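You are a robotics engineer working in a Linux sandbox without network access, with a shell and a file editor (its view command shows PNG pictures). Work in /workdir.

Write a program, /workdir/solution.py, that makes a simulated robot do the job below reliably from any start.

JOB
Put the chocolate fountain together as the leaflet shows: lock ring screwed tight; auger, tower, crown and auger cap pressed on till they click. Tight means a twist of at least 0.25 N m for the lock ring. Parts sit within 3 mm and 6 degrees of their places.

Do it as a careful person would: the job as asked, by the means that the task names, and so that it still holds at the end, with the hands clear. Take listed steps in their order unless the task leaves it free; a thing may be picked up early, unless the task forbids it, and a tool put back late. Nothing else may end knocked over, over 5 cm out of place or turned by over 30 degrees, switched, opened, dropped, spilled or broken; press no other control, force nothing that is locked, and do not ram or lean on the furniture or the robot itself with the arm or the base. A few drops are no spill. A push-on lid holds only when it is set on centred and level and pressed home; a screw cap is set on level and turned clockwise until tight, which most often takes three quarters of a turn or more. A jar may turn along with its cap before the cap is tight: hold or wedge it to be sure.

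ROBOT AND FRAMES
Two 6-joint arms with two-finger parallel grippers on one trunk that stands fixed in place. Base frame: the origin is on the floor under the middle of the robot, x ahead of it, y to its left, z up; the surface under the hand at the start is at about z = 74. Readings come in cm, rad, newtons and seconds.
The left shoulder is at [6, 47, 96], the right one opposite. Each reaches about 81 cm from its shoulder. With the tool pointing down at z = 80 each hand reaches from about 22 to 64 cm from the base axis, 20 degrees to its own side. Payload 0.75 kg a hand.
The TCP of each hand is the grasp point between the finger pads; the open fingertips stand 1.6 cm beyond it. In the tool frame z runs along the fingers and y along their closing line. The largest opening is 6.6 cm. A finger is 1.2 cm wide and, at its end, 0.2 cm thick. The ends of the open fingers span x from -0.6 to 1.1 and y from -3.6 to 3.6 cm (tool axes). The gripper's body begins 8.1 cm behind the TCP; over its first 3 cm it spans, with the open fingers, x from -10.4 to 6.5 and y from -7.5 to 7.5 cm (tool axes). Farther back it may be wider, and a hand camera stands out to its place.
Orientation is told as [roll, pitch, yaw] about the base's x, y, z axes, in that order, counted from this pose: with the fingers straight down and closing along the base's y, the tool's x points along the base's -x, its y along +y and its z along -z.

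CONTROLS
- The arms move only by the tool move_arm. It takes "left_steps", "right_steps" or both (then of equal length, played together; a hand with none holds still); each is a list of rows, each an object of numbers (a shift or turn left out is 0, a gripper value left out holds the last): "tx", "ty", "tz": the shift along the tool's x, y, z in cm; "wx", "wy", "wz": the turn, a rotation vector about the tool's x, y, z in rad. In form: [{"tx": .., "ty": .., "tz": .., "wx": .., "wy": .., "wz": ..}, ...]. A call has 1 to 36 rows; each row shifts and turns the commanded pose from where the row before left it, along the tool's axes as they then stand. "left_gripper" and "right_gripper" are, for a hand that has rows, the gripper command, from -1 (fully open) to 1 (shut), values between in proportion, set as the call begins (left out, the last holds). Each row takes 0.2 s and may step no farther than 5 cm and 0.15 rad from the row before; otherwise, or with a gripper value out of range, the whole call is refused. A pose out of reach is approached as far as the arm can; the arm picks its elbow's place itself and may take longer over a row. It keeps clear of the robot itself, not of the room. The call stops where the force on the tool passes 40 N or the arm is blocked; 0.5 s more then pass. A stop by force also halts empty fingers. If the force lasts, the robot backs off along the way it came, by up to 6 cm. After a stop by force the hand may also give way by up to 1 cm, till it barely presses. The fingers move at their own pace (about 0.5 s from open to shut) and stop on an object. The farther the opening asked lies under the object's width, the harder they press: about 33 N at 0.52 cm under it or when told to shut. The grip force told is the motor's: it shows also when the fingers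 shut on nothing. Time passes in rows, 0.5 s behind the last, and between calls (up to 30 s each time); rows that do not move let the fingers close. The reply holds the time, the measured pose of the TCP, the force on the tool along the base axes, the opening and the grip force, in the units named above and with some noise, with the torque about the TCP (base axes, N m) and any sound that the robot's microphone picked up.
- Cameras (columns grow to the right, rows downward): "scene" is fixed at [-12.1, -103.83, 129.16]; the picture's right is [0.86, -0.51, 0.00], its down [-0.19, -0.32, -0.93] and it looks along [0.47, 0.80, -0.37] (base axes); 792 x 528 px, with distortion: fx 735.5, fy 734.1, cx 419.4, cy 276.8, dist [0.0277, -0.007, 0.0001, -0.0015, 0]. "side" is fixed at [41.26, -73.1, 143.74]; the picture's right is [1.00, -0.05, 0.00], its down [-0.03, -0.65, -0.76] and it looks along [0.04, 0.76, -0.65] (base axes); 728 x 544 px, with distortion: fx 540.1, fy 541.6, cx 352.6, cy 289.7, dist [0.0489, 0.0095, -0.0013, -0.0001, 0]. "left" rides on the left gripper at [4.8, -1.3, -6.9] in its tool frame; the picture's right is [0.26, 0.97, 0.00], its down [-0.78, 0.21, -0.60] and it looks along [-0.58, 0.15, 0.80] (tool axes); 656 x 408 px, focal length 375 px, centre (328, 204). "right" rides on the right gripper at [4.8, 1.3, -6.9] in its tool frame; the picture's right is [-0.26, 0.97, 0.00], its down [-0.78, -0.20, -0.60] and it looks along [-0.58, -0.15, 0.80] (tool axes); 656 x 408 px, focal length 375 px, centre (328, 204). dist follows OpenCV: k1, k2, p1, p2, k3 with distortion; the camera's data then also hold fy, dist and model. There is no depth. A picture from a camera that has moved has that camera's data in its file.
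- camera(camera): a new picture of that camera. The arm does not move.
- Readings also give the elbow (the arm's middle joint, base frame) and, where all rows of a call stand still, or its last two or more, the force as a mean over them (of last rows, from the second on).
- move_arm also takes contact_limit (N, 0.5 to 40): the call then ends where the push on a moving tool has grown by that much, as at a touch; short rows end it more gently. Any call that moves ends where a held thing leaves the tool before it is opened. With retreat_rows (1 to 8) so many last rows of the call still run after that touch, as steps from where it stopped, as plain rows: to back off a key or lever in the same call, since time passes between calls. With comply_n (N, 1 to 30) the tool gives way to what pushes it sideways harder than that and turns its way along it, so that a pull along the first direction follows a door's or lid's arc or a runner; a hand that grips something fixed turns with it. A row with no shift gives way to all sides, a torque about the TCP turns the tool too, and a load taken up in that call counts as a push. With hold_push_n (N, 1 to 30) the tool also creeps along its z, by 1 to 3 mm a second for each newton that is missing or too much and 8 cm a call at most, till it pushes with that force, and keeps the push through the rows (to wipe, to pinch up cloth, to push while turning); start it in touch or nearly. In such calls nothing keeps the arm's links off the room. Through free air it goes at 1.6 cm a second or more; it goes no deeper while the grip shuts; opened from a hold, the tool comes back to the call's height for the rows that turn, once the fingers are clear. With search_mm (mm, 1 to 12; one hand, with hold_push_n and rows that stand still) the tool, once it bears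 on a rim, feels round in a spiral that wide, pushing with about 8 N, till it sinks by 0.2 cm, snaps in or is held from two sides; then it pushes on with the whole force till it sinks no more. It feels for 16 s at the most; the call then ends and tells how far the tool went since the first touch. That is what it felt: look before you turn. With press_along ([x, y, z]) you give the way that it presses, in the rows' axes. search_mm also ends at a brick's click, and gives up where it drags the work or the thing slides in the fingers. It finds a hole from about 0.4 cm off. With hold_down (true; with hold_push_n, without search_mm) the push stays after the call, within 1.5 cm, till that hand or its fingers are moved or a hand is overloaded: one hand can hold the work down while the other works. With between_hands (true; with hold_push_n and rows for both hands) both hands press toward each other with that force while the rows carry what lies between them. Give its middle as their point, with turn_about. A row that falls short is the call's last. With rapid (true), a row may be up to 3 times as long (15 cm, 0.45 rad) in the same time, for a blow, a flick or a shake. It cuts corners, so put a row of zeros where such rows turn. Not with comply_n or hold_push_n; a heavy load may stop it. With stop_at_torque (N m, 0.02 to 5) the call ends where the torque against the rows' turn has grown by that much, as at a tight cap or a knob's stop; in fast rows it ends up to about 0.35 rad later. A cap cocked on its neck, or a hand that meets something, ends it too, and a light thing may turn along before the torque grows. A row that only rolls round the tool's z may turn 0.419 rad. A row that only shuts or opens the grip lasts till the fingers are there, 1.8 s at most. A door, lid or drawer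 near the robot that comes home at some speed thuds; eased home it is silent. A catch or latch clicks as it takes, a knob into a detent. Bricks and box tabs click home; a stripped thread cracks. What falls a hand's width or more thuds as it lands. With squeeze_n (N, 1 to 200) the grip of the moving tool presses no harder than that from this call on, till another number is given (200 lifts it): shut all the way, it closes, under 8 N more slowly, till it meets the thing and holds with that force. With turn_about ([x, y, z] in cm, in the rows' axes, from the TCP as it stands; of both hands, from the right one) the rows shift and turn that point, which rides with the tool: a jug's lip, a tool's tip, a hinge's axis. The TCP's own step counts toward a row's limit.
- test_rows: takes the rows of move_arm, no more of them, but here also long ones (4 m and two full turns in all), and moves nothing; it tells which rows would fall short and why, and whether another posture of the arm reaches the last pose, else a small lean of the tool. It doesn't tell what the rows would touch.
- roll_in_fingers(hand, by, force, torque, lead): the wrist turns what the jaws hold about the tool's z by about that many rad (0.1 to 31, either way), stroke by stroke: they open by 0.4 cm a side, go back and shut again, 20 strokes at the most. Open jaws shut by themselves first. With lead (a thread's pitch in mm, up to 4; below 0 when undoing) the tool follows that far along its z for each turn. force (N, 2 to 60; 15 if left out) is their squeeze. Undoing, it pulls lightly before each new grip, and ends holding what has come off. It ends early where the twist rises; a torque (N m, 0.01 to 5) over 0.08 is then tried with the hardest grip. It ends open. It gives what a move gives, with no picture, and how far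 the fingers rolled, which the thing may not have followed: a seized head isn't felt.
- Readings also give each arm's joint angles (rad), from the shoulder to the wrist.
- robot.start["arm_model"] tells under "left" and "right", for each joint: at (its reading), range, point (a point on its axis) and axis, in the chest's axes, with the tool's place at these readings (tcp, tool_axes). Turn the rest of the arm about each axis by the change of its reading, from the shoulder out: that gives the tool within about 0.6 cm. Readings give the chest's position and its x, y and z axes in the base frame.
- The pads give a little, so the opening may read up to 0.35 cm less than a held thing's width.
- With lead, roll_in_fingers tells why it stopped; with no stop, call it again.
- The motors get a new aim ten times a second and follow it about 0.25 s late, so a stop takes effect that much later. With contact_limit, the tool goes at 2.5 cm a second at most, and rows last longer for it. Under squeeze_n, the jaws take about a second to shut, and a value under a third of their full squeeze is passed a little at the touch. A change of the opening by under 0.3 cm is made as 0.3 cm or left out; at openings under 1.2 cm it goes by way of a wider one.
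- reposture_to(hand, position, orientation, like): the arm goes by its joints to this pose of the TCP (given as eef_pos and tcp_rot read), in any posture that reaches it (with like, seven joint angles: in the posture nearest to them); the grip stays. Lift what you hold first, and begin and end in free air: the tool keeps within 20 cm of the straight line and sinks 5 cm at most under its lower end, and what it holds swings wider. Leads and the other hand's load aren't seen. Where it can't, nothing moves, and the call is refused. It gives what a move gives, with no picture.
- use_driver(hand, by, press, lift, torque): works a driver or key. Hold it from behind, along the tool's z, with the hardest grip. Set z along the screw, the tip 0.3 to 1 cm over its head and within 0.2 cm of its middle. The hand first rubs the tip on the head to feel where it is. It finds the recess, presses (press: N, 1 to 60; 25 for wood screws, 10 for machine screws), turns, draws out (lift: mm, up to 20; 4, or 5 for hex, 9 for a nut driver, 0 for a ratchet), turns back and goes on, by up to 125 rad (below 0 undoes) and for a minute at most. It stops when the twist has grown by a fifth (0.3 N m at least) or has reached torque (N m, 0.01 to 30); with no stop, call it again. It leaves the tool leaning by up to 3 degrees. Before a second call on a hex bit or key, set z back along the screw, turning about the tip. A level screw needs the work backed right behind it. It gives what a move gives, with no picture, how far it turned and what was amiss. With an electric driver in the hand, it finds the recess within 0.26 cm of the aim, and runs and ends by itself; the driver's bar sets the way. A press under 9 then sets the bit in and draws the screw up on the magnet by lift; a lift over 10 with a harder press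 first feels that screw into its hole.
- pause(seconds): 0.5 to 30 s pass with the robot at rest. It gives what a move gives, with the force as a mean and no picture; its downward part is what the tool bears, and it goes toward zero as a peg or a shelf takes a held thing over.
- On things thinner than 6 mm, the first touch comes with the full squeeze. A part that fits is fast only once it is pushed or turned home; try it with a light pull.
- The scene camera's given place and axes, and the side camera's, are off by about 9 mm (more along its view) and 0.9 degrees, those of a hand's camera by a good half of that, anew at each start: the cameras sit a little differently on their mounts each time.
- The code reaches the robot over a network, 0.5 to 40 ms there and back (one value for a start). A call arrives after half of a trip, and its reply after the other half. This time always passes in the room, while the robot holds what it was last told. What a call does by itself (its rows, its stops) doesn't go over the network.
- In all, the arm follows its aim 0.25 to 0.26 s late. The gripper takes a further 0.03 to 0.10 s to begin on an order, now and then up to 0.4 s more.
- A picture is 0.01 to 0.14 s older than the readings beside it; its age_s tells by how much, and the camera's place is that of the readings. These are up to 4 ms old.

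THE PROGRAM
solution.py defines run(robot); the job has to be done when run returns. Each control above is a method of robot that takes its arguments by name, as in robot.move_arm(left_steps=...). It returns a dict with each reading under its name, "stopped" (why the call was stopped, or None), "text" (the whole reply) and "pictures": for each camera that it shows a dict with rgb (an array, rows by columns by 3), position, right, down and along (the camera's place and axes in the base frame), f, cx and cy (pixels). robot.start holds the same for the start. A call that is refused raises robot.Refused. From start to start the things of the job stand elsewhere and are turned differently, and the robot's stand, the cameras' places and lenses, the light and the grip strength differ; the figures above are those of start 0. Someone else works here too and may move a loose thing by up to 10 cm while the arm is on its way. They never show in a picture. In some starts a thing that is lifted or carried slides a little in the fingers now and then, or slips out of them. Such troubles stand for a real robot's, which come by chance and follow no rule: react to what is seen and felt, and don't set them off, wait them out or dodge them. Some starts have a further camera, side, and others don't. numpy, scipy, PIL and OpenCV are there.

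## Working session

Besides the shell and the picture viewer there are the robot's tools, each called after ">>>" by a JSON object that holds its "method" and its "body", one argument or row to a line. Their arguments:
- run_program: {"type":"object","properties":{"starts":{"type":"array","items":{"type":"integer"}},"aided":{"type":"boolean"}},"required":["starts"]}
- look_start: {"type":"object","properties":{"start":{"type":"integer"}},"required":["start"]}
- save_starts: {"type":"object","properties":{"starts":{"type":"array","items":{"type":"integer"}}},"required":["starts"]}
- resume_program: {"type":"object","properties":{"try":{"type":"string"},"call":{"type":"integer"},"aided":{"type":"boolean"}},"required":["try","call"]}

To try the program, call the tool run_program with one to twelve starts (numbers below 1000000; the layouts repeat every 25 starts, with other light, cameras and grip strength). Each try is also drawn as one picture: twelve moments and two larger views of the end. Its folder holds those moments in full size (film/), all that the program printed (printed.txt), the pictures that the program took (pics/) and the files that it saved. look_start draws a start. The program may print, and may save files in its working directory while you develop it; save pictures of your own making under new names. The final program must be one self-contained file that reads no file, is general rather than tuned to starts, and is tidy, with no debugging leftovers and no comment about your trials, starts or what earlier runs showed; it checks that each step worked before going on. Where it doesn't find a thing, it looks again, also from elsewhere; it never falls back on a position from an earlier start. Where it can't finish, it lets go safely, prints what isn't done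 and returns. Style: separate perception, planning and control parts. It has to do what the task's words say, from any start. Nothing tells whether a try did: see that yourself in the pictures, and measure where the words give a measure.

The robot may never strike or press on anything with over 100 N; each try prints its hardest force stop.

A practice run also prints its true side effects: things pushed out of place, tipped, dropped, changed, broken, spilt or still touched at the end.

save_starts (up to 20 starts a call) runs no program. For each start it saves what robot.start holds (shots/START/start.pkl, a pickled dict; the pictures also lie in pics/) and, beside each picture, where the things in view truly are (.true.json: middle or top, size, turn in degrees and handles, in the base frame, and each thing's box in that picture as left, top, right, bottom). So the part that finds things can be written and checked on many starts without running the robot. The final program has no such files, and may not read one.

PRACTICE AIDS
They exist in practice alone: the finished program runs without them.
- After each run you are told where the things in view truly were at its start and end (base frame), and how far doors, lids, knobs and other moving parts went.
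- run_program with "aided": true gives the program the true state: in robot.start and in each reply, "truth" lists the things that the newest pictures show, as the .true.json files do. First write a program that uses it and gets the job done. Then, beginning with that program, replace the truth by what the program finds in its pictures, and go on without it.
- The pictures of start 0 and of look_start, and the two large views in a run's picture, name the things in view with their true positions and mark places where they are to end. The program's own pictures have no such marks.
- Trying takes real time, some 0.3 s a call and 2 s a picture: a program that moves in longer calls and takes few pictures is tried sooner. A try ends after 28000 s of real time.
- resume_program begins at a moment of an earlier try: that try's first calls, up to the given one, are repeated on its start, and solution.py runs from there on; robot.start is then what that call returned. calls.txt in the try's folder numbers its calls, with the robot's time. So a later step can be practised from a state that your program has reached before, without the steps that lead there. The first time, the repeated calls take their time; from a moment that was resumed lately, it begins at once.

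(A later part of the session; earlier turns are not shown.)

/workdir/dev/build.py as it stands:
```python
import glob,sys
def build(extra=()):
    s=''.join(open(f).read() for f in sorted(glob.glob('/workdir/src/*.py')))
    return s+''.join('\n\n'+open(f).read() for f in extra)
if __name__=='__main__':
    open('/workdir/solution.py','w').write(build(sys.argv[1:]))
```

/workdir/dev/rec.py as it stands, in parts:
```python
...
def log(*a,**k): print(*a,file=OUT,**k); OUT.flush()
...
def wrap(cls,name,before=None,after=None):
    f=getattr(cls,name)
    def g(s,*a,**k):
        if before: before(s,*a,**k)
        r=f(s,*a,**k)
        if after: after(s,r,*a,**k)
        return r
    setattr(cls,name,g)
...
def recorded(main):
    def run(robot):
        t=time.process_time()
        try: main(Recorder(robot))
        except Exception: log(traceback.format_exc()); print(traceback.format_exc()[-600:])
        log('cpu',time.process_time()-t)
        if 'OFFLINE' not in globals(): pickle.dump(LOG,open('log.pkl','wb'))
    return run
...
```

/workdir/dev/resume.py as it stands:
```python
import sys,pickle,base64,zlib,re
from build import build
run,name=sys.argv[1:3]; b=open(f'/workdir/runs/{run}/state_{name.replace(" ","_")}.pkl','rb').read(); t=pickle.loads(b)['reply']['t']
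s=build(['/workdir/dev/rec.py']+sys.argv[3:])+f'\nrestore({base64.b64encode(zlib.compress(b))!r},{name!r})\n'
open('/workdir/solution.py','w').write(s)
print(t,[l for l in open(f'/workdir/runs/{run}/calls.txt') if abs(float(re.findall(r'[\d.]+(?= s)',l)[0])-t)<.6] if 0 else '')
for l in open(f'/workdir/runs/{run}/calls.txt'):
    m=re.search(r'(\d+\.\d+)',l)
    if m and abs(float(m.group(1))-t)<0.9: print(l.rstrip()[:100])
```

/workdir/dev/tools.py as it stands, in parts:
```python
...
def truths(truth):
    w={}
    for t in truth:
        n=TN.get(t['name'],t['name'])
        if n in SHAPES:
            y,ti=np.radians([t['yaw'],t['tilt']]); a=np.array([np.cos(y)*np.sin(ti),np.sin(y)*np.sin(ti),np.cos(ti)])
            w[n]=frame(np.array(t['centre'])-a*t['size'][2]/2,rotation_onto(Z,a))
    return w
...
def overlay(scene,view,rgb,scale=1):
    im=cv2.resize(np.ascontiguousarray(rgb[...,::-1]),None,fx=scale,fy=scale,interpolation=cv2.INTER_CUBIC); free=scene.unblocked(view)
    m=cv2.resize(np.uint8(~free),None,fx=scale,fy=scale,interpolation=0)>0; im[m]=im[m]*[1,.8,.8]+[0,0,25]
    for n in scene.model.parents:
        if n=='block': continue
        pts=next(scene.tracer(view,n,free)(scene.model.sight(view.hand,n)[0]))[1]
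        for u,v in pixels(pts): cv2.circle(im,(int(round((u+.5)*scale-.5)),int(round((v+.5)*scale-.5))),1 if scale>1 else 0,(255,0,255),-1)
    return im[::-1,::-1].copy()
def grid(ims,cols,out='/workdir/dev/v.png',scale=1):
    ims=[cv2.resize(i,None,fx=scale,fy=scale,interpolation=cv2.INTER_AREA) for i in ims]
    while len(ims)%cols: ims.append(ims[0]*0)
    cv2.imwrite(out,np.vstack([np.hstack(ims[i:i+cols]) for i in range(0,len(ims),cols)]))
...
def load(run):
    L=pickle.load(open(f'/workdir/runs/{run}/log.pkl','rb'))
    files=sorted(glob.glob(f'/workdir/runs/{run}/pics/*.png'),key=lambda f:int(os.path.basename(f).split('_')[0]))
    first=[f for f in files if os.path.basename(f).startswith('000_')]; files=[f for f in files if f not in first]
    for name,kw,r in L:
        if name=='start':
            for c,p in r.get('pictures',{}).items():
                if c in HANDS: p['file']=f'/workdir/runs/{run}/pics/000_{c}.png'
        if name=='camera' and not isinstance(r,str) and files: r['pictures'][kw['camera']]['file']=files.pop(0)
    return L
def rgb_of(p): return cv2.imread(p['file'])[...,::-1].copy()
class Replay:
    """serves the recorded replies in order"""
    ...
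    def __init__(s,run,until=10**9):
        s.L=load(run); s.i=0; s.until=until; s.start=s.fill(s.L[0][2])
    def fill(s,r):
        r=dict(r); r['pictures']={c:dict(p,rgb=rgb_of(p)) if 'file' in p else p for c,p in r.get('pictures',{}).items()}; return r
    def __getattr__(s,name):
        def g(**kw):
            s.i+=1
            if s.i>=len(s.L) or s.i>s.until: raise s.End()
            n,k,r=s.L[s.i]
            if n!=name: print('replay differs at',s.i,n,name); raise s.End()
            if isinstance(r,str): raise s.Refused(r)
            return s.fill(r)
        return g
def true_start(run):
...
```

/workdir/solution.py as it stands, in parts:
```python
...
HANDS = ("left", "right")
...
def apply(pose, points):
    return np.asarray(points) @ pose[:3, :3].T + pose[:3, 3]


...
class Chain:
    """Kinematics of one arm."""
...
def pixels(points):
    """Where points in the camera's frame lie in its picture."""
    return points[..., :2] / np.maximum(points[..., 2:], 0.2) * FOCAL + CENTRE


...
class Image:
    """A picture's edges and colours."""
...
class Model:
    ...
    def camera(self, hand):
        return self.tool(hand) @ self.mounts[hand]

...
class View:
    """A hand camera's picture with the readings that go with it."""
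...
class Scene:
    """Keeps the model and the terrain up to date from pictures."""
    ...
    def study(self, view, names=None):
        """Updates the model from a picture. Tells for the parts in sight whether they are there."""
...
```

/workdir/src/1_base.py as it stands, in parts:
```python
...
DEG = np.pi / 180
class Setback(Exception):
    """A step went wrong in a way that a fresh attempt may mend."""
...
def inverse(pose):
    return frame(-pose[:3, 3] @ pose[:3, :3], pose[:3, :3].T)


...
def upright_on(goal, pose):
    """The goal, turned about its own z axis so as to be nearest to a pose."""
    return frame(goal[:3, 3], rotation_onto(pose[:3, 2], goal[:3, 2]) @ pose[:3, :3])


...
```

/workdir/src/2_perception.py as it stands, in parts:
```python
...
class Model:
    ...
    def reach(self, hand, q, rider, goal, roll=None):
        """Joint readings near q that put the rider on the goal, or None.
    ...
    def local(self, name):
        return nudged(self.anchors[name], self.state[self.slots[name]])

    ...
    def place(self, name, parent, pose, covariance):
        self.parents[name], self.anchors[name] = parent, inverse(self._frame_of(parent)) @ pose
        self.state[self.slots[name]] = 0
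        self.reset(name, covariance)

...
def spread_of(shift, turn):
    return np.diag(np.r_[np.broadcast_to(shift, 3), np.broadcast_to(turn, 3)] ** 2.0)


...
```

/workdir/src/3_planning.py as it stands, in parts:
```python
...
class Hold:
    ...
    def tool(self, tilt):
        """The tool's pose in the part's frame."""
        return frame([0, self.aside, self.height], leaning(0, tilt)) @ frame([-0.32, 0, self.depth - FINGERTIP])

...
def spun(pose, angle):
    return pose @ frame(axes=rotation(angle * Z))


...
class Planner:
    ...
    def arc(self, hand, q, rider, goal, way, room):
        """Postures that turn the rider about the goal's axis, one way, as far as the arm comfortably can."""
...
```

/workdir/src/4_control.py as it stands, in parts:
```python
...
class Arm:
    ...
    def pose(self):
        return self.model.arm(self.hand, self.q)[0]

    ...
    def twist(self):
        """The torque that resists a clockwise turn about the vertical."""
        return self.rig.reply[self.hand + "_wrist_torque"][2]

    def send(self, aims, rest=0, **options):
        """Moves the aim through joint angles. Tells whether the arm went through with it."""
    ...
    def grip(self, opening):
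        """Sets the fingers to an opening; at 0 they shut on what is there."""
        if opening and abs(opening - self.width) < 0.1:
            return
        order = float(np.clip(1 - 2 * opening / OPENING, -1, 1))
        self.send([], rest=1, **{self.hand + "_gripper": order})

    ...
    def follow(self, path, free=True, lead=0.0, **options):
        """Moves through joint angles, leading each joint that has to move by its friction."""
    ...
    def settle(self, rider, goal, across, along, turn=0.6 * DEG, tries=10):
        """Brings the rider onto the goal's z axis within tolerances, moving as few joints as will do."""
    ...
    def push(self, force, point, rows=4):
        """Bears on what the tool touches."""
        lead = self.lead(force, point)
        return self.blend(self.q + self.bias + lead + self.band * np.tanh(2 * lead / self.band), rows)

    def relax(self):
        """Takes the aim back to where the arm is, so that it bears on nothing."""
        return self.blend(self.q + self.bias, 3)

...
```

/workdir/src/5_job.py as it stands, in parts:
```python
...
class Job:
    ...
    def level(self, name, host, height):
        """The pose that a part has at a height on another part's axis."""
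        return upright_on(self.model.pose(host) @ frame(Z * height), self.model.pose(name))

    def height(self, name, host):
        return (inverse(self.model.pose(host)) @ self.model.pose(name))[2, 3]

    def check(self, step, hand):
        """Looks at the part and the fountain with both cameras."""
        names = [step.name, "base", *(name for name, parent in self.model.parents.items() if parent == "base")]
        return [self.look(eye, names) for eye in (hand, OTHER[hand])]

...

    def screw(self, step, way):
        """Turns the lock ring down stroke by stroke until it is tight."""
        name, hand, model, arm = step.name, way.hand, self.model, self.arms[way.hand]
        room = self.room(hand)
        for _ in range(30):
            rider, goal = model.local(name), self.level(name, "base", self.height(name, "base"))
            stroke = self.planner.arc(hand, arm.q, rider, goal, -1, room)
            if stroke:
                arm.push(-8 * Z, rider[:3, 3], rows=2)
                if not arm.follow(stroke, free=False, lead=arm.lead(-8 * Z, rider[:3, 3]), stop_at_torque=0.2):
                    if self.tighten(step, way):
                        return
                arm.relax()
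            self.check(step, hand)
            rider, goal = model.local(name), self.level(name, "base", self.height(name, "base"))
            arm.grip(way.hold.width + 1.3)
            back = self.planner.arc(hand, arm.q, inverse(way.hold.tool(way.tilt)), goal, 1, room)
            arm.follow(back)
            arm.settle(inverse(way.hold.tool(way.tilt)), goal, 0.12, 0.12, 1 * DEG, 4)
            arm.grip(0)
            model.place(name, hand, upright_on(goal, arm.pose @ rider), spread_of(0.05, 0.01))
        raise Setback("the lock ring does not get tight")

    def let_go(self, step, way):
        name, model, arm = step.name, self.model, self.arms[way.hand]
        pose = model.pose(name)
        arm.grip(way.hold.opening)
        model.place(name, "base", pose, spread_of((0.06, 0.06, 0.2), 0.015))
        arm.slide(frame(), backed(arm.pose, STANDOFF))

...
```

>>> {"method": "resume_program", "body": {
  "try": "013_start0",
  "call": 147,
  "aided": true
}}

```text
start 0: the program ran to its end; ended at 309 s after 119 calls; force stops 0; side effects: cf lock is still touched; picture: runs/015_start0/film.png
truly, at the start (base frame, cm): fountain base middle [46.5, 5.0, 79.0], turned -90.0 degrees; fountain basin middle [39.7, 26.5, 76.0], turned -85.0 degrees; sealing ring middle [65.2, 22.1, 74.4], turned 129.0 degrees; large tier middle [36.8, -15.9, 75.8], turned 98.0 degrees; medium tier middle [52.9, -12.1, 75.5], turned -83.0 degrees; small tier middle [33.9, -33.1, 75.3], turned -45.0 degrees; lock ring middle [47.6, 48.0, 74.7], turned -170.0 degrees; auger middle [61.3, 36.9, 82.8], turned 74.0 degrees; fountain tower middle [46.5, -34.2, 76.2], turned -166.0 degrees; fountain crown middle [65.4, -32.5, 75.3], turned -178.0 degrees;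 auger cap middle [53.7, 20.4, 74.9], turned 37.0 degrees; auger block middle [61.3, 36.9, 74.9], turned -106.0 degrees
truly, at the end (base frame, cm): fountain base middle [46.4, 5.1, 79.0], turned -92.0 degrees; fountain basin middle [46.4, 5.0, 82.2], turned -103.0 degrees; sealing ring middle [46.4, 5.1, 81.0], turned 95.0 degrees; large tier middle [36.8, -15.9, 75.8], turned 98.0 degrees; medium tier middle [52.9, -12.1, 75.5], turned -83.0 degrees; small tier middle [33.9, -33.1, 75.3], turned -45.0 degrees; lock ring middle [46.4, 5.1, 82.1], turned 132.0 degrees; auger middle [61.3, 36.9, 82.8], turned 74.0 degrees; fountain tower middle [46.5, -34.2, 76.2], turned -166.0 degrees; fountain crown middle [65.4, -32.5, 75.3], turned -178.0 degrees; auger cap middle [53.7, 20.4, 74.9], turned 37.0 degrees; fountain leaflet middle [73.8, -5.9, 87.3], turned -85.0 degrees; auger block middle [61.3, 36.9, 74.9], turned -106.0 degrees; basket slat middle [43.5, -45.7, 76.4], turned 0.0 degrees; basket slat middle [43.5, -48.9, 76.4], turned 0.0 degrees; slat block middle [43.5, -50.5, 74.9], turned -90.0 degrees
                ~^^^^^^^^^^^
  File "solution.py", line 1722, in g
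    r=f(s,*a,**k)
  File "solution.py", line 1722, in g
    r=f(s,*a,**k)
  File "solution.py", line 1670, in mount
    self.screw(step, way)
    ~~~~~~~~~~^^^^^^^^^^^
  File "solution.py", line 1722, in g
    r=f(s,*a,**k)
  File "solution.py", line 1640, in screw
    if self.tighten(step, way):
       ~~~~~~~~~~~~^^^^^^^^^^^
  File "solution.py", line 1778, in tighten
    arm.send([q+arm.bias+lead+arm.band*np.tanh(2*lead/arm.band)])
              ~^~~~~~~~~
TypeError: unsupported operand type(s) for +: 'NoneType' and 'float'
```

```bash
cd /workdir; grep -v "^  #.* P" runs/015_start0/log.txt | sed -n '/== screw/,$p' | grep -v "^  File\|^    ~\|^    r=" | cut -c1-150 | tail -52 | head -44
```

```text
    aim 18 turned -16.6 (-0.21 -0.38 0.45) t6 -0.41
 TRUE(0.0 0.0 7.4) tilt 0 yaw 136.0 baseyaw -90.0
  #100 t=297.6 move l1 (46.51 4.97 83.41) F(-4 1 10) T0.49 w 4.84 32.7
    aim 20 turned -18.6 (-0.15 -0.30 0.49) t6 -0.46
  #101 t=298.3 move l1 (46.47 4.94 83.40) F(-4 1 9) T0.68 w 4.82 32.0
    aim 22 turned -20.0 (-0.13 -0.20 0.68) t6 -0.65
  #102 t=299.0 move l1 (46.48 4.97 83.39) F(-0 -2 9) T0.56 w 4.81 31.1
    aim 24 turned -21.9 (-0.15 -0.07 0.56) t6 -0.54
 TRUE(0.0 0.0 7.4) tilt 0 yaw 135.0 baseyaw -90.0
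  #104 t=299.9 move l1 (46.53 5.00 83.38) F(-5 2 8) T0.79 w 4.82 31.1
    aim 26 turned -23.8 (-0.43 -0.32 0.79) t6 -0.73
  #105 t=300.9 move l1 (46.57 5.03 83.34) F(-6 2 10) T0.76 w 4.82 31.9
    aim 28 turned -25.7 (-0.56 -0.40 0.76) t6 -0.68
  #106 t=301.6 move l1 (46.64 5.04 83.36) F(6 -8 12) T0.77 w 4.84 32.1
    aim 30 turned -27.6 (-0.09 -0.06 0.77) t6 -0.75
 TRUE(0.0 0.0 7.4) tilt 0 yaw 134.0 baseyaw -90.0
  #108 t=302.5 move l1 (46.68 5.07 83.36) F(-4 2 8) T0.80 w 4.84 31.9
    aim 32 turned -29.4 (-0.51 -0.32 0.80) t6 -0.73
  #109 t=303.4 move l1 (46.77 5.09 83.35) F(8 -11 10) T0.71 w 4.84 32.7
    aim 34 turned -31.5 (-0.18 0.00 0.71) t6 -0.69
  #110 t=304.1 move l1 (46.82 5.13 83.34) F(-4 1 7) T0.73 w 4.86 33.4
    aim 36 turned -33.4 (-0.51 -0.30 0.73) t6 -0.67
 TRUE(0.0 0.0 7.4) tilt 0 yaw 134.0 baseyaw -90.0
  #112 t=305.0 move l1 (46.92 5.14 83.34) F(-2 2 6) T0.48 w 4.82 31.6
    aim 38 turned -35.8 (-0.53 -0.29 0.48) t6 -0.42
  #113 t=305.8 move l1 (46.97 5.15 83.33) F(2 -5 8) T0.46 w 4.81 31.3
    aim 40 turned -37.8 (-0.36 -0.02 0.46) t6 -0.42
  #114 t=306.5 move l1 (47.04 5.16 83.31) F(-2 -1 6) T0.59 w 4.79 30.1
    aim 42 turned -39.7 (-0.51 -0.37 0.59) t6 -0.53
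 TRUE(0.0 0.0 7.4) tilt 0 yaw 133.0 baseyaw -91.0
  #116 t=307.5 move l1 (47.11 5.17 83.32) F(6 -9 10) T0.67 w 4.77 30.4
    aim 44 turned -41.2 (-0.29 -0.02 0.67) t6 -0.64
  #117 t=308.2 move l1 (47.15 5.19 83.32) F(-2 -1 7) T0.66 w 4.77 30.3
    aim 46 turned -43.4 (-0.56 -0.29 0.66) t6 -0.60
  #118 t=309.0 move l1 (47.16 5.21 83.32) F(-2 -2 7) T0.67 w 4.77 29.7
    aim 48 turned -45.2 (-0.65 -0.33 0.67) t6 -0.60
 TRUE(0.0 0.0 7.4) tilt 0 yaw 132.0 baseyaw -92.0
Traceback (most recent call last):
```

```bash
cd /workdir; grep -v "^  #.* P" runs/015_start0/log.txt | sed -n '/== screw/,$p' | grep -B26 "aim 18" | cut -c1-190; tail -c 600 runs/015_start0/printed.txt | head -2; python - <<'E'
import pickle
L=pickle.load(open('/workdir/runs/015_start0/log.pkl','rb'))
print([ (k,v) for k,v in L[-1][2].items() if k=='truth'][0][1][:3])
E
```

```text
  #81 t=276.3 move l1 (46.59 5.14 83.69) F(-7 9 -0) T-0.01 w 6.17 0.0
    settled True (0.00 0.07 -0.03) (0.5 -0.2) q (48 59 37 -5 86 103)
  #82 t=277.7 move l1 (46.55 5.17 83.69) F(7 -8 6) T0.02 w 4.86 33.4
  #83 t=279.0 move l2 (46.55 5.16 83.67) F(-4 5 13) T-0.06 w 4.88 32.5
  #84 t=287.9 move l29 (46.42 4.77 83.69) F(8 -6 4) T-0.37 w 4.86 32.9 stopped in row 27 (left hand): the torque grew by the amount asked; the commanded pose is now the measured one
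    > lock ring mid(-0.00 -0.02 7.37) foot(-0.01 -0.02) lean(0.2 -0.1) TRUE(0.0 0.0 7.4) tilt 0 yaw 141.0 baseyaw -90.0
  #87 t=289.7 move l4 (46.37 4.75 83.62) F(-0 -4 13) T0.26 w 4.86 32.8
  #88 t=290.4 move l1 (46.35 4.75 83.63) F(-7 2 12) T0.46 w 4.86 33.0
    aim 2 turned -0.8 (-0.11 -0.16 0.46) t6 -0.44
  #89 t=291.2 move l1 (46.34 4.76 83.62) F(-4 2 11) T0.58 w 4.86 33.8
    aim 4 turned -2.6 (-0.07 0.06 0.58) t6 -0.58
  #90 t=292.0 move l1 (46.34 4.75 83.61) F(-3 -3 11) T0.70 w 4.86 33.1
    aim 6 turned -4.4 (0.01 -0.12 0.70) t6 -0.69
 TRUE(0.0 0.0 7.4) tilt 0 yaw 137.0 baseyaw -90.0
  #92 t=292.9 move l1 (46.34 4.78 83.59) F(-5 1 10) T0.76 w 4.88 32.3
    aim 8 turned -6.1 (-0.18 -0.19 0.76) t6 -0.73
  #93 t=293.6 move l1 (46.37 4.79 83.55) F(-6 2 10) T0.69 w 4.88 33.5
    aim 10 turned -8.4 (-0.21 -0.24 0.69) t6 -0.65
  #94 t=294.4 move l1 (46.40 4.84 83.52) F(0 -4 11) T0.61 w 4.88 32.7
    aim 12 turned -10.5 (-0.21 -0.15 0.61) t6 -0.58
 TRUE(0.0 0.0 7.4) tilt 0 yaw 136.0 baseyaw -90.0
  #96 t=295.2 move l1 (46.43 4.91 83.48) F(5 -8 10) T0.47 w 4.88 32.6
    aim 14 turned -12.6 (-0.12 -0.10 0.47) t6 -0.45
  #97 t=296.0 move l1 (46.46 4.95 83.45) F(-5 2 9) T0.51 w 4.88 33.3
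    aim 16 turned -14.6 (-0.33 -0.28 0.51) t6 -0.46
  #98 t=296.7 move l1 (46.49 4.96 83.44) F(-4 1 8) T0.45 w 4.86 32.2
    aim 18 turned -16.6 (-0.21 -0.38 0.45) t6 -0.41
               ~^^^^^^^^^^^
  File "solution.py", line 1722, in g
[{'name': 'fountain base', 'centre': [46.4, 5.1, 79.0], 'size': [15.0, 15.0, 10.0], 'yaw': -92.0, 'tilt': 0, 'foot_top_z': [74.0, 84.0]}, {'name': 'fountain basin', 'centre': [46.4, 5.0, 82.2], 'size': [17.6, 17.3, 4.0], 'yaw': -103.0, 'tilt': 0, 'foot_top_z': [80.2, 84.2]}, {'name': 'sealing ring', 'centre': [46.4, 5.1, 81.0], 'size': [4.6, 4.6, 0.8], 'yaw': 95.0, 'tilt': 0, 'foot_top_z': [80.6, 81.4]}]
```

```bash
cd /workdir/dev; python - <<'E'
p='/workdir/src/5_job.py'; s=open(p).read()
a=s.index("    def screw(self, step, way):"); b=s.index("    def let_go(")
s=s[:a]+'''    def screw(self, step, way):
        """Turns the lock ring down stroke by stroke until it is tight."""
        name, hand, model, arm = step.name, way.hand, self.model, self.arms[way.hand]
        room, grasp = self.room(hand), inverse(way.hold.tool(way.tilt))
        for _ in range(40):
            rider, goal = model.local(name), self.level(name, "base", self.height(name, "base"))
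            stroke = self.planner.arc(hand, arm.q, rider, goal, -1, room)
            arm.push(-8 * Z, rider[:3, 3], rows=2)
            stopped = not arm.follow(stroke, free=False, lead=arm.lead(-8 * Z, rider[:3, 3]), stop_at_torque=0.2)
            arm.relax()
            self.check(step, hand)
            seated = stopped and self.height(name, "base") < step.seat + 0.15
            rider, goal = model.local(name), self.level(name, "base", self.height(name, "base"))
            arm.grip(way.hold.width + 1.3)
            back = self.planner.arc(hand, arm.q, grasp, goal, 1, room)
            arm.follow(back[:len(back) // 2 + 2] if seated else back)
            arm.settle(grasp, goal, 0.12, 0.12, 1 * DEG, 4)
            arm.grip(0)
            model.place(name, hand, upright_on(goal, arm.pose @ rider), spread_of(0.05, 0.01))
            if seated and arm.wrench(model.local(name), self.level(name, "base", self.height(name, "base"))) > 0.38:
                return
        raise Setback("the lock ring does not get tight")

'''+s[b:]
open(p,'w').write(s)
p='/workdir/src/4_control.py'; s=open(p).read()
s=s.replace('''        """The torque that resists a clockwise turn about the vertical."""
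        return self.rig.reply[self.hand + "_wrist_torque"][2]
''','''        """The torque against a clockwise turn about the vertical, as the wrist's roll feels it."""
        along = self.pose[:3, 2]
        return along @ self.rig.reply[self.hand + "_wrist_torque"] / along[2]
''')
s=s.replace('''    def relax(self):''','''    def wrench(self, rider, goal):
        """Twists what the fingers hold clockwise while bearing down, so that the base stays. Gives the most twist."""
        start, lead, most = self.q, self.lead(-13 * Z, rider[:3, 3]), 0.0
        self.push(-13 * Z, rider[:3, 3])
        for angle in np.arange(2, 13, 2) * DEG:
            q = self.model.reach(self.hand, start, rider, spun(goal, -angle))
            if q is None or most > 0.6 or not self.send([q + self.bias + lead + self.band * np.tanh(2 * lead / self.band)]):
                break
            most = max(most, self.twist)
        self.relax()
        return most

    def relax(self):''')
open(p,'w').write(s)
E
cat > x2.py <<'E'
wrap(Arm,'wrench',after=lambda s,r,*a: log('    WRENCH',r))
run=recorded(run)
E
python resume.py 013_start0 "lock ring" x2.py
```

```text
136.9 
145 136.9 s move_arm
146 136.9 s camera
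147 137.1 s camera
```

>>> {"method": "resume_program", "body": {
  "try": "013_start0",
  "call": 147,
  "aided": true
}}

```text
start 0: the program ran to its end; ended at 397 s after 204 calls; force stops 1, the hardest at 40 N; side effects: cf tower is still touched; picture: runs/016_start0/film.png
truly, at the start (base frame, cm): fountain base middle [46.5, 5.0, 79.0], turned -90.0 degrees; fountain basin middle [39.7, 26.5, 76.0], turned -85.0 degrees; sealing ring middle [65.2, 22.1, 74.4], turned 129.0 degrees; large tier middle [36.8, -15.9, 75.8], turned 98.0 degrees; medium tier middle [52.9, -12.1, 75.5], turned -83.0 degrees; small tier middle [33.9, -33.1, 75.3], turned -45.0 degrees; lock ring middle [47.6, 48.0, 74.7], turned -170.0 degrees; auger middle [61.3, 36.9, 82.8], turned 74.0 degrees; fountain tower middle [46.5, -34.2, 76.2], turned -166.0 degrees; fountain crown middle [65.4, -32.5, 75.3], turned -178.0 degrees; auger cap middle [53.7, 20.4, 74.9], turned 37.0 degrees; auger block middle [61.3, 36.9, 74.9], turned -106.0 degrees
truly, at the end (base frame, cm): fountain base middle [46.5, 5.0, 79.0], turned -89.0 degrees; fountain basin middle [46.5, 4.9, 82.2], turned -101.0 degrees; sealing ring middle [46.5, 5.0, 81.0], turned 95.0 degrees; large tier middle [36.8, -15.9, 75.8], turned 98.0 degrees; medium tier middle [52.9, -12.1, 75.5], turned -83.0 degrees; small tier middle [33.9, -33.1, 75.3], turned -45.0 degrees; lock ring middle [46.5, 5.0, 82.1], turned 139.0 degrees; auger middle [46.5, 5.0, 90.9], turned 42.0 degrees; fountain tower middle [46.4, -34.3, 81.1], turned -170.0 degrees; fountain crown middle [65.4, -32.5, 75.3], turned -178.0 degrees; basket slat middle [43.5, -45.7, 76.4], turned 0.0 degrees; basket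 slat middle [43.5, -48.9, 76.4], turned 0.0 degrees; slat block middle [43.5, -50.5, 74.9], turned -90.0 degrees; basket slat middle [43.5, -52.1, 76.4], turned 0.0 degrees; basket slat middle [43.5, -55.3, 76.4], turned 0.0 degrees; fountain leaflet middle [73.8, -5.9, 87.3], turned -85.0 degrees
^^^^^^^^^^^^^^^^^^^^^^^^^^^^^^^^^^^^^^^^^^^^^
                                                      orientation=angles.tolist(), like=np.insert(aim, 2, 0).tolist()))
                                                      ^^^^^^^^^^^^^^^^^^^^^^^^^^^^^^^^^^^^^^^^^^^^^^^^^^^^^^^^^^^^^^^^
  File "solution.py", line 1709, in g
    try: r=f(**kw)
           ~^^^^^^
           ~~~~~~~~~~~~^^
Refused: it found no way there; nothing moved
```

```bash
cd /workdir; sed -n '/WRENCH/,$p' runs/016_start0/log.txt | grep -v "^  File\|^    ~\|^    r=\|^   *[~^]" | cut -c1-170 | head -150; grep -B8 WRENCH runs/016_start0/log.txt | cut -c1-100
```

```text
    WRENCH 0.5436013750475975
  #104 P28 l base:0.81/106 basin:0.81/248 lock ring:0.89/230 (disturbed) 
  #105 P29 r base:0.73/44 basin:0.83/241 
    > lock ring mid(-0.01 0.00 7.39) foot(-0.01 0.00) lean(0.2 0.0) TRUE(0.0 0.0 7.4) tilt 0 yaw 139.0 baseyaw -89.0
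== let_go lock ring
  #106 t=308.1 move l1 (46.44 5.07 83.50) F(-5 7 -1) T-0.07 w 6.57 0.0
  #107 t=309.9 move l6 (45.78 5.51 89.46) F(2 -0 -4) T-0.09 w 6.57 0.0
  #108 P30 l base:0.67/79 basin:0.96/311 lock ring:0.88/186 
  #109 P31 r base:0.72/72 basin:0.83/309 lock ring:0.85/74 
    > lock ring mid(-0.01 0.00 7.39) foot(-0.01 0.00) lean(0.2 -0.1) TRUE(0.0 0.0 7.4) tilt 0 yaw 139.0 baseyaw -89.0
== mount auger
== take auger
  #110 t=313.5 repo r0 (28.57 -39.81 105.94) F(4 2 2) T0.07 w 6.61 0.1
  #111 t=314.4 move l1 (45.75 5.44 89.53) F(1 1 -4) T-0.04 w 2.77 0.1
  #112 t=316.1 repo l0 (57.71 38.27 95.28) F(8 -2 -1) T0.03 w 2.77 0.1
  #113 P32 l auger:0.82/109 
  #114 t=317.5 move l3 (59.36 37.72 91.90) F(-5 1 0) T0.00 w 2.77 0.1
  #115 P33 l auger:0.82/168 
  #116 t=319.0 move l3 (60.93 37.13 90.58) F(-7 1 0) T0.03 w 2.77 0.0
  #117 P34 l auger:0.84/176 
  #118 t=320.1 move l1 (61.12 37.20 91.03) F(-3 -0 -2) T0.05 w 2.77 0.1
  #119 t=320.8 move l1 (61.29 37.20 91.12) F(0 -0 -1) T-0.04 w 2.77 0.1
    settled True (-0.12 -0.01 0.02) (-0.1 -0.3) q (9 26 88 7 36 -9)
  #120 t=321.8 move l1 (61.31 37.15 91.14) F(0 -0 -0) T0.02 w 0.65 32.3
  #121 t=323.3 move l5 (61.17 37.11 96.44) F(0 1 -4) T-0.04 w 0.65 33.6
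  #122 P35 l auger:0.84/94 
    took left tilt 30 cost 0.0 local (0.33 0.06 0.15 -7.88 -0.16 -13.19)
== bring auger
  #123 t=324.8 repo l0 (61.14 37.05 102.32) F(0 -0 -3) T-0.04 w 0.65 32.8
  #124 t=326.2 repo l0 (46.32 4.85 104.38) F(-7 7 -4) T-0.08 w 0.65 32.8
== watch right
  #125 t=329.6 repo r0 (35.07 -10.01 91.27) F(1 1 4) T0.03 w 6.61 0.0
  #126 P36 l auger:0.86/100 
  #127 P37 r base:0.92/62 basin:0.92/308 lock ring:0.84/86 auger:0.70/212 
    > auger mid(-0.20 -0.28 13.23) foot(-0.26 -0.28) lean(0.4 0.0) TRUE(-0.3 -0.3 13.6) tilt 1 yaw 48.0 baseyaw -89.0
  #128 t=331.2 move l2 (46.52 5.13 101.67) F(7 -9 1) T0.06 w 0.65 33.1
  #129 P38 l auger:0.84/101 
  #130 P39 r base:0.93/61 basin:0.91/303 lock ring:0.82/84 auger:0.75/208 
    > auger mid(-0.07 0.03 10.62) foot(-0.16 0.06) lean(0.7 -0.2) TRUE(-0.1 0.0 10.9) tilt 1 yaw 48.0 baseyaw -89.0
== watch right 0.9116094591051711
  #131 t=335.1 repo r0 (67.92 -18.55 100.11) F(-9 -2 0) T-0.04 w 6.61 0.1
  #132 t=337.4 repo r0 (51.44 -6.72 89.15) F(-11 -7 1) T-0.06 w 6.61 0.1
  #133 P40 l auger:0.82/102 
  #134 P41 r base:0.72/58 basin:0.93/365 lock ring:0.90/121 auger:0.69/247 
    > auger mid(-0.07 0.04 10.66) foot(-0.17 0.05) lean(0.7 -0.1) TRUE(-0.1 0.0 10.9) tilt 1 yaw 48.0 baseyaw -89.0
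  #135 t=338.9 move l1 (46.59 5.10 102.20) F(7 -8 0) T0.07 w 0.65 33.2
  #136 t=339.7 move l1 (46.53 5.16 102.16) F(2 -2 2) T0.06 w 0.65 33.0
    settled True (-0.03 -0.03 -0.16) (-0.0 0.2) q (46 25 68 -0 56 4)
== thread auger left base 10.0 0.15
  #137 t=340.4 move l1 (46.42 5.14 101.28) F(-0 -1 2) T0.00 w 0.65 32.9
  #138 P42 l auger:0.86/97 
  #139 P43 r base:0.63/54 basin:0.89/365 lock ring:0.93/122 auger:0.74/233 (disturbed) 
    > auger mid(-0.19 0.38 10.83) foot(-0.22 0.69) lean(0.2 -2.1) TRUE(0.0 0.1 10.5) tilt 0 yaw 46.0 baseyaw -89.0
  #140 t=342.1 move l1 (46.73 4.95 100.75) F(4 -5 3) T-0.08 w 0.65 33.2
  #141 t=342.9 move l1 (46.73 5.00 100.75) F(-3 2 -1) T-0.09 w 0.65 33.2
    settled True (-0.04 0.01 0.06) (-0.0 -0.3) q (46 25 71 -0 52 8)
  #142 P44 l auger:0.74/105 (disturbed) 
  #143 P45 r base:0.58/60 basin:0.88/366 lock ring:0.92/122 auger:0.68/237 
    > auger mid(0.09 -0.29 11.40) foot(0.00 -0.49) lean(0.6 1.4) TRUE(0.1 -0.4 10.0) tilt 2 yaw 49.0 baseyaw -89.0
  #144 t=344.4 move l1 (46.79 4.86 100.74) F(4 -6 8) T0.07 w 0.65 32.8
  #145 t=345.2 move l1 (46.73 4.79 100.74) F(-5 3 5) T0.01 w 0.65 32.6
  #146 t=345.9 move l1 (46.72 4.80 100.73) F(2 -4 11) T0.04 w 0.65 32.7
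  #147 t=346.7 move l1 (46.83 4.72 100.74) F(-4 5 9) T-0.09 w 0.65 32.9
  #148 t=347.6 move l1 (46.87 4.72 100.73) F(4 -4 12) T-0.03 w 0.65 32.4
  #149 t=348.3 move l1 (46.63 4.83 100.73) F(4 -5 13) T-0.01 w 0.65 32.7
  #150 t=349.2 move l1 (46.59 4.74 100.69) F(0 -1 14) T-0.06 w 0.65 33.0
  #151 t=349.9 move l1 (46.69 4.72 100.71) F(-5 4 15) T-0.02 w 0.65 32.8
  #152 t=350.6 move l1 (46.58 4.85 100.65) F(3 -4 17) T-0.08 w 0.65 32.9
  #153 t=351.4 move l1 (46.64 4.62 100.65) F(-6 4 16) T-0.09 w 0.65 33.1
    settled False (-0.62 0.54 -0.96) (0.3 1.3) q (47 25 71 -3 51 9)
  #154 t=353.5 move l8 (46.86 4.58 100.00) F(4 -7 27) T0.03 w 0.63 33.2
  #155 P46 l auger:0.77/111 
  #156 P47 r base:0.59/59 basin:0.90/367 lock ring:0.92/121 auger:0.65/254 (disturbed) 
    > auger mid(0.17 -0.43 10.42) foot(0.08 -0.39) lean(0.6 -0.2) TRUE(0.2 -0.6 10.0) tilt 1 yaw 45.0 baseyaw -89.0
  #157 t=355.2 move l1 (46.41 5.26 99.99) F(4 -5 10) T0.00 w 0.67 32.7
  #158 P48 l auger:0.73/111 (disturbed) 
  #159 P49 r base:0.61/59 basin:0.91/366 lock ring:0.93/121 auger:0.69/255 (disturbed) 
    > auger mid(-0.17 0.04 10.11) foot(0.00 -0.31) lean(-1.2 2.4) TRUE(-0.1 -0.2 10.0) tilt 3 yaw 43.0 baseyaw -89.0
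  #160 t=356.8 move l1 (46.71 4.69 100.02) F(-4 3 10) T0.05 w 0.67 33.1
  #161 t=357.6 move l1 (46.52 4.84 100.01) F(5 -6 5) T-0.01 w 0.67 33.0
  #162 t=358.3 move l1 (46.57 4.92 100.01) F(-5 5 2) T-0.04 w 0.67 33.0
  #163 t=359.1 move l1 (46.60 4.93 100.01) F(-5 6 2) T-0.04 w 0.67 32.4
  #164 t=359.8 move l1 (46.68 4.94 100.01) F(4 -5 5) T-0.01 w 0.67 33.1
  #165 t=360.5 move l1 (46.69 4.96 100.01) F(-2 2 0) T-0.03 w 0.67 32.9
  #166 t=361.3 move l1 (46.68 4.98 100.01) F(-6 6 -0) T-0.06 w 0.67 33.2
  #167 t=362.0 move l1 (46.71 4.96 100.02) F(-3 1 -0) T-0.01 w 0.67 32.9
  #168 t=362.7 move l1 (46.75 4.91 100.02) F(2 -4 0) T0.00 w 0.67 33.0
    settled True (0.08 -0.05 0.18) (-0.1 -0.3) q (47 26 71 -5 52 11)
  #169 P50 l auger:0.82/101 (disturbed) 
  #170 P51 r base:0.77/52 basin:0.88/366 lock ring:0.92/121 auger:0.70/260 
    > auger mid(0.26 -0.16 9.61) foot(0.36 -0.19) lean(-0.7 0.2) TRUE(0.3 -0.3 10.0) tilt 1 yaw 42.0 baseyaw -89.0
  #171 t=364.3 move l1 (46.43 5.01 100.13) F(-6 7 -2) T0.06 w 0.67 32.6
  #172 t=365.1 move l1 (46.71 5.03 100.25) F(6 -7 2) T-0.01 w 0.67 32.9
  #173 t=365.8 move l1 (46.52 5.11 100.23) F(5 -4 -2) T0.03 w 0.67 33.8
  #174 t=366.5 move l1 (46.57 5.04 100.81) F(6 -7 1) T-0.04 w 0.67 33.1
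    settled True (-0.03 -0.01 -0.05) (-0.0 0.2) q (47 25 70 -4 54 11)
  #175 t=368.3 move l5 (46.66 4.98 98.70) F(-3 2 3) T0.05 w 0.67 33.0
  #176 P52 l basin:0.85/67 auger:0.79/98 
  #177 P53 r base:0.68/53 basin:0.90/369 lock ring:0.93/121 auger:0.80/239 (disturbed) 
    > auger mid(-0.10 0.24 8.63) foot(-0.21 0.53) lean(0.8 -2.0) TRUE(0.0 -0.1 8.7) tilt 1 yaw 43.0 baseyaw -89.0
  #178 t=370.1 move l2 (46.60 5.28 98.72) F(5 -6 3) T0.04 w 0.67 32.7
== press auger left
  #179 t=371.4 move l4 (46.61 5.20 98.61) F(-3 2 15) T0.07 w 0.67 33.0 heard: snap
  #180 t=372.8 move l4 (46.59 5.17 98.60) F(-2 2 20) T0.08 w 0.67 32.5
  #181 t=374.1 move l4 (46.59 5.16 98.59) F(-6 4 25) T0.06 w 0.67 32.9
  #182 t=375.4 move l4 (46.59 5.15 98.58) F(-0 -1 32) T0.05 w 0.67 33.1
  #183 t=376.8 move l4 (46.59 5.16 98.56) F(2 -4 37) T0.08 w 0.67 33.4
  #184 t=377.6 move l4 (46.58 5.20 98.59) F(-3 3 1) T0.01 w 0.67 32.8 stops so far: 1, the hardest at 40 N stopped in row 2 (left hand): the force on the tool passed its 
  #185 t=378.8 move l3 (46.58 5.21 98.60) F(3 -4 -1) T0.01 w 0.67 32.9 stops so far: 1, the hardest at 40 N
  #186 P54 l basin:0.81/67 auger:0.78/109 
  #187 P55 r base:0.71/55 basin:0.89/371 lock ring:0.93/121 auger:0.77/244 
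    > auger mid(-0.05 0.11 8.70) foot(-0.04 0.03) lean(-0.0 0.5) TRUE(0.0 0.0 8.6) tilt 0 yaw 42.0 baseyaw -89.0
== let_go auger
  #188 t=380.5 move l1 (46.62 5.08 98.89) F(4 -4 -1) T0.03 w 2.77 0.2 stops so far: 1, the hardest at 40 N
  #189 t=382.0 move l5 (44.14 7.38 104.83) F(7 -6 2) T-0.01 w 2.77 0.0 stops so far: 1, the hardest at 40 N
  #190 P56 l auger:0.91/58 
  #191 P57 r base:0.69/54 basin:0.90/366 lock ring:0.90/121 auger:0.77/258 
    > auger mid(-0.09 0.16 8.51) foot(-0.04 0.08) lean(-0.3 0.5) TRUE(0.0 0.0 8.6) tilt 0 yaw 42.0 baseyaw -89.0
== mount tower
== take tower
  #192 t=385.4 repo l0 (27.80 39.74 105.81) F(4 -2 2) T0.06 w 2.77 0.0 stops so far: 1, the hardest at 40 N
  #193 t=386.3 move r1 (51.35 -6.71 89.28) F(-11 -5 -0) T-0.02 w 6.19 0.0 stops so far: 1, the hardest at 40 N
  #194 t=388.1 repo r0 (43.75 -12.73 92.50) F(9 5 -2) T-0.04 w 6.19 0.1 stops so far: 1, the hardest at 40 N
  #195 t=390.2 repo r0 (45.55 -34.27 82.95) F(5 2 -3) T0.03 w 6.19 0.1 stops so far: 1, the hardest at 40 N
  #196 P58 r tower:0.87/350 crown:0.83/185 
  #197 t=391.7 move r4 (46.62 -34.07 79.68) F(-4 -1 2) T0.03 w 6.19 0.0 stops so far: 1, the hardest at 40 N
  #198 P59 r tower:0.84/495 crown:0.79/156 
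  #199 t=393.0 move r3 (47.47 -33.84 77.19) F(-5 -1 3) T0.01 w 6.19 0.1 stops so far: 1, the hardest at 40 N
  #200 P60 r tower:0.94/622 
    settled True (-0.10 -0.00 0.04) (0.2 0.4) q (18 26 119 -6 12 10)
  #201 t=394.6 move r1 (47.58 -33.84 77.18) F(-4 -0 2) T-0.01 w 4.1 33.2 stops so far: 1, the hardest at 40 N
  #202 t=396.2 move r5 (47.47 -33.87 82.05) F(-0 -0 -5) T-0.03 w 4.1 33.6 stops so far: 1, the hardest at 40 N
  #203 P61 r tower:0.87/516 
    took right tilt -75 cost 0.9 local (0.13 0.04 -0.03 -172.79 0.47 46.75)
== bring tower
REFUSED reposture_to it found no way there; nothing moved
Traceback (most recent call last):
Refused: it found no way there; nothing moved
  #96 t=301.3 move l4 (46.56 4.97 83.85) F(3 -1 19) T-0.37 w 4.88 33.1
  #97 t=302.0 move l1 (46.56 4.98 83.84) F(2 -3 19) T0.44 w 4.88 32.7
  #98 t=302.8 move l1 (46.57 4.98 83.82) F(3 -4 18) T0.57 w 4.88 32.7
  #99 t=303.5 move l1 (46.57 4.98 83.71) F(5 -6 19) T0.48 w 4.9 32.7
  #100 t=304.2 move l1 (46.54 4.98 83.62) F(3 -4 18) T0.41 w 4.9 33.2
  #101 t=305.0 move l1 (46.54 4.96 83.52) F(4 -7 18) T0.33 w 4.88 33.0
  #102 t=305.7 move l1 (46.54 4.98 83.44) F(5 -6 18) T0.30 w 4.88 32.3
  #103 t=306.8 move l3 (46.52 4.99 83.46) F(-6 8 -3) T-0.46 w 4.88 32.5
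    WRENCH 0.5436013750475975
```

```bash
cd /workdir/dev; cat > replay.py <<'E'
"""replay.py RUN: replays a run's own program offline and stores the model before each study"""
import sys,pickle,copy,io,glob,os,cv2,numpy as np
run=sys.argv[1]; src=open(f'/workdir/runs/{run}/solution.py').read()
G={'OFFLINE':1,'sys':type('S',(),{'stdout':io.StringIO()}),'__name__':'sol'}
import types; mod=types.ModuleType('sol'); mod.__dict__.update(G); sys.modules['sol']=mod; G=mod.__dict__
exec(compile(src,'sol','exec'),G)
import tools
SN=[]
def before(s,view,names=None):
    m=s.model; SN.append(dict(p=R.p,hand=view.hand,names=names,joints=view.joints,widths=view.widths,doubtful=set(s.doubtful),model=copy.deepcopy({k:getattr(m,k) for k in ('mounts','state','covariance','parents','anchors','joints')})))
G['wrap'](G['Scene'],'study',before=before)
R=tools.Replay(run)
try: G['run'](R)
except R.End: pass
pickle.dump(SN,open(f'/workdir/runs/{run}/models.pkl','wb')); print(len(SN),'studies, last P',R.p, G['sys'].stdout.getvalue()[-200:])
E
python - <<'E'
p='/workdir/dev/tools.py'; s=open(p).read()
s=s.replace("""    for name,kw,r in L:
        if name=='start':""","""    files=files[len(files)-sum(n=='camera' and not isinstance(r,str) for n,k,r in L):]
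    for name,kw,r in L:
        if name=='start':""")
s=s.replace("s.L=load(run); s.i=0;","s.L=load(run); s.i=0; s.p=-1;").replace("            return s.fill(r)\n","            s.p+=name=='camera'\n            return s.fill(r)\n")
s+='''
class Run:
    """model snapshots and pictures of a run"""
    def __init__(s,run):
        s.L=load(run); s.cams=[r for n,k,r in s.L if n=='camera']; s.snaps={x['p']:x for x in pickle.load(open(f'/workdir/runs/{run}/models.pkl','rb'))}
        s.chains={h:Chain(h,s.L[0][2]) for h in HANDS}
    def scene(s,p):
        import copy
        sc=Scene(s.chains); vars(sc.model).update(copy.deepcopy(s.snaps[p]['model'])); sc.doubtful=set(s.snaps[p]['doubtful'])
        sc.report=lambda v,n,f: print(f'{n}:{f.quality:.2f}/{f.count}',end=' '); return sc
    def rgb(s,p): return rgb_of(s.cams[p]['pictures'][s.snaps[p]['hand']])
    def view(s,p): x=s.snaps[p]; return View(x['hand'],Image(s.rgb(p)),x['joints'],x['widths'])
    def truth(s,p): return truths(s.cams[p].get('truth',[]))
def crop(sc,view,rgb,point,half,scale):
    u,v=pixels(apply(inverse(sc.model.camera(view.hand)),point)); u,v=int(655-u),int(407-v); im=np.pad(overlay(sc,view,rgb,scale),((600,600),(600,600),(0,0)))
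    raw=np.pad(cv2.resize(np.ascontiguousarray(rgb[::-1,::-1,::-1]),None,fx=scale,fy=scale,interpolation=cv2.INTER_CUBIC),((600,600),(600,600),(0,0)))
    f=lambda a: a[600+(v-half[1])*scale:600+(v+half[1])*scale,600+(u-half[0])*scale:600+(u+half[0])*scale]
    return f(raw),f(im)
'''
open(p,'w').write(s)
E
time python replay.py 016_start0
cat > t5.py <<'E'
from tools import *
R=Run('016_start0'); ims=[]
for p in (37,41,43):
    sc=R.scene(p); v=R.view(p); sc.study(v,R.snaps[p]['names']); print()
    ims+=crop(sc,v,R.rgb(p),apply(sc.model.pose('auger'),Z*2),(45,80),3)
grid(ims,6)
print([ (k['position'],k['orientation'],np.degrees(k['like']).round()) for n,k,r in R.L[-1:]])
E
python t5.py
```

```text
nt call last):
  File "sol", line 1753, in run
  File "sol", line 1695, in run
  File "sol", line 1691, in run
  File "sol", line 1780, in <lambda>
  File "sol", line 1735, in g
  File "sol", line 1735, in g
  File "sol", line 1675, in mount
  File "sol", line 1735, in g
  File "sol", line 1609, in bring
  File "sol", line 1527, in travel
  File "sol", line 1410, in swing
  File "sol", line 1709, in g
  File "/workdir/dev/tools.py", line 60, in g
    if isinstance(r,str): raise s.Refused(r)
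                          ^^^^^^^^^^^^^^^^^^
tools.Replay.Refused: it found no way there; nothing moved

62 studies, last P 61 dir/dev/tools.py", line 60, in g
    if isinstance(r,str): raise s.Refused(r)
                          ^^^^^^^^^^^^^^^^^^
tools.Replay.Refused: it found no way there; nothing moved

cpu 39.384571545

base:0.92/62 basin:0.92/308 lock ring:0.84/86 auger:0.70/212 
base:0.72/58 basin:0.93/365 lock ring:0.90/121 auger:0.69/247 
base:0.63/54 basin:0.89/365 lock ring:0.93/122 auger:0.74/233 
[([40.26326662409467, -1.5121517944982976, 114.88157004109965], [0.021254319243380948, 1.3881807440655103, -2.1660479043391057], array([  52.,    4.,    0.,   99.,  -40.,   -4., -141.]))]
real	0m27.943s
user	0m39.942s
sys	0m0.281s
```

View /workdir/dev/v.png

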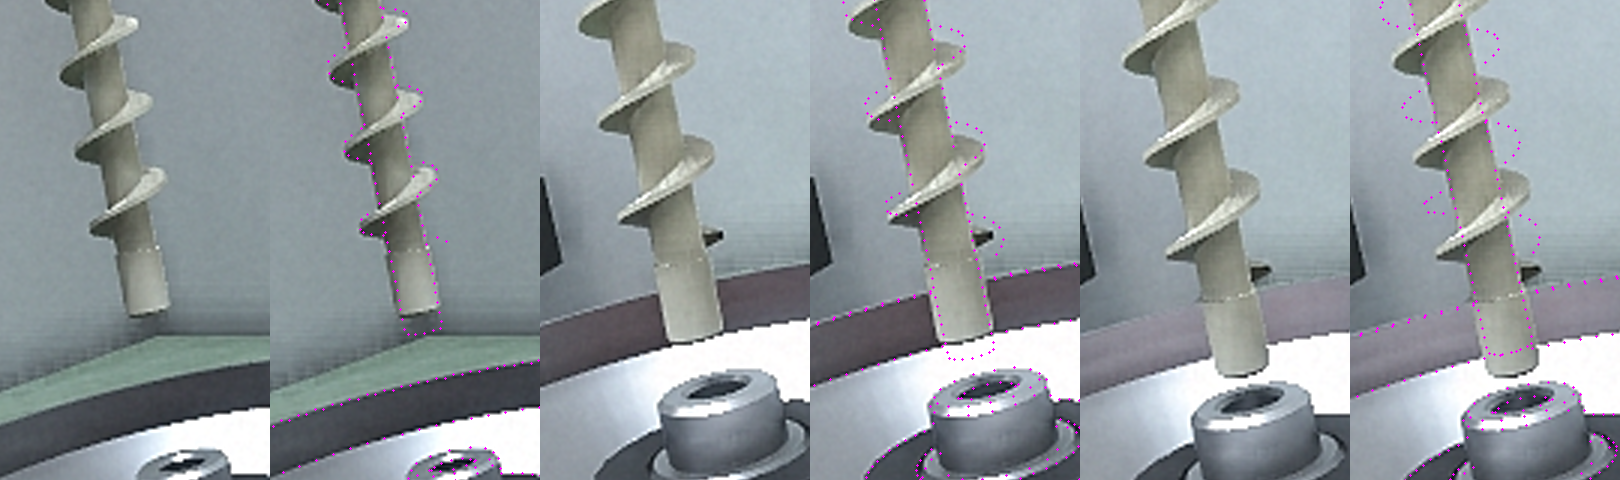

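```bash
cd /workdir/dev; cat > t5.py <<'E'
from tools import *
R=Run('016_start0'); ims=[]
for p in (32,33,34,35):
    sc=R.scene(p); v=R.view(p); sc.study(v,R.snaps[p]['names']); print(sc.model.pose('auger')[:3,3],sc.model.tool('left')[:3,3])
    ims+=crop(sc,v,R.rgb(p),apply(sc.model.pose('auger'),Z*14.5),(50,110),2)
grid(ims,8)
E
python t5.py
```

```text
auger:0.82/109 [61.21 36.77 74.5 ] [57.57 37.81 95.19]
auger:0.82/168 [61.23 36.77 74.5 ] [59.13 37.24 91.78]
auger:0.84/176 [61.24 36.77 74.5 ] [60.67 36.61 90.47]
auger:0.84/94 [61.16 36.74 79.5 ] [60.96 36.65 96.32]
```

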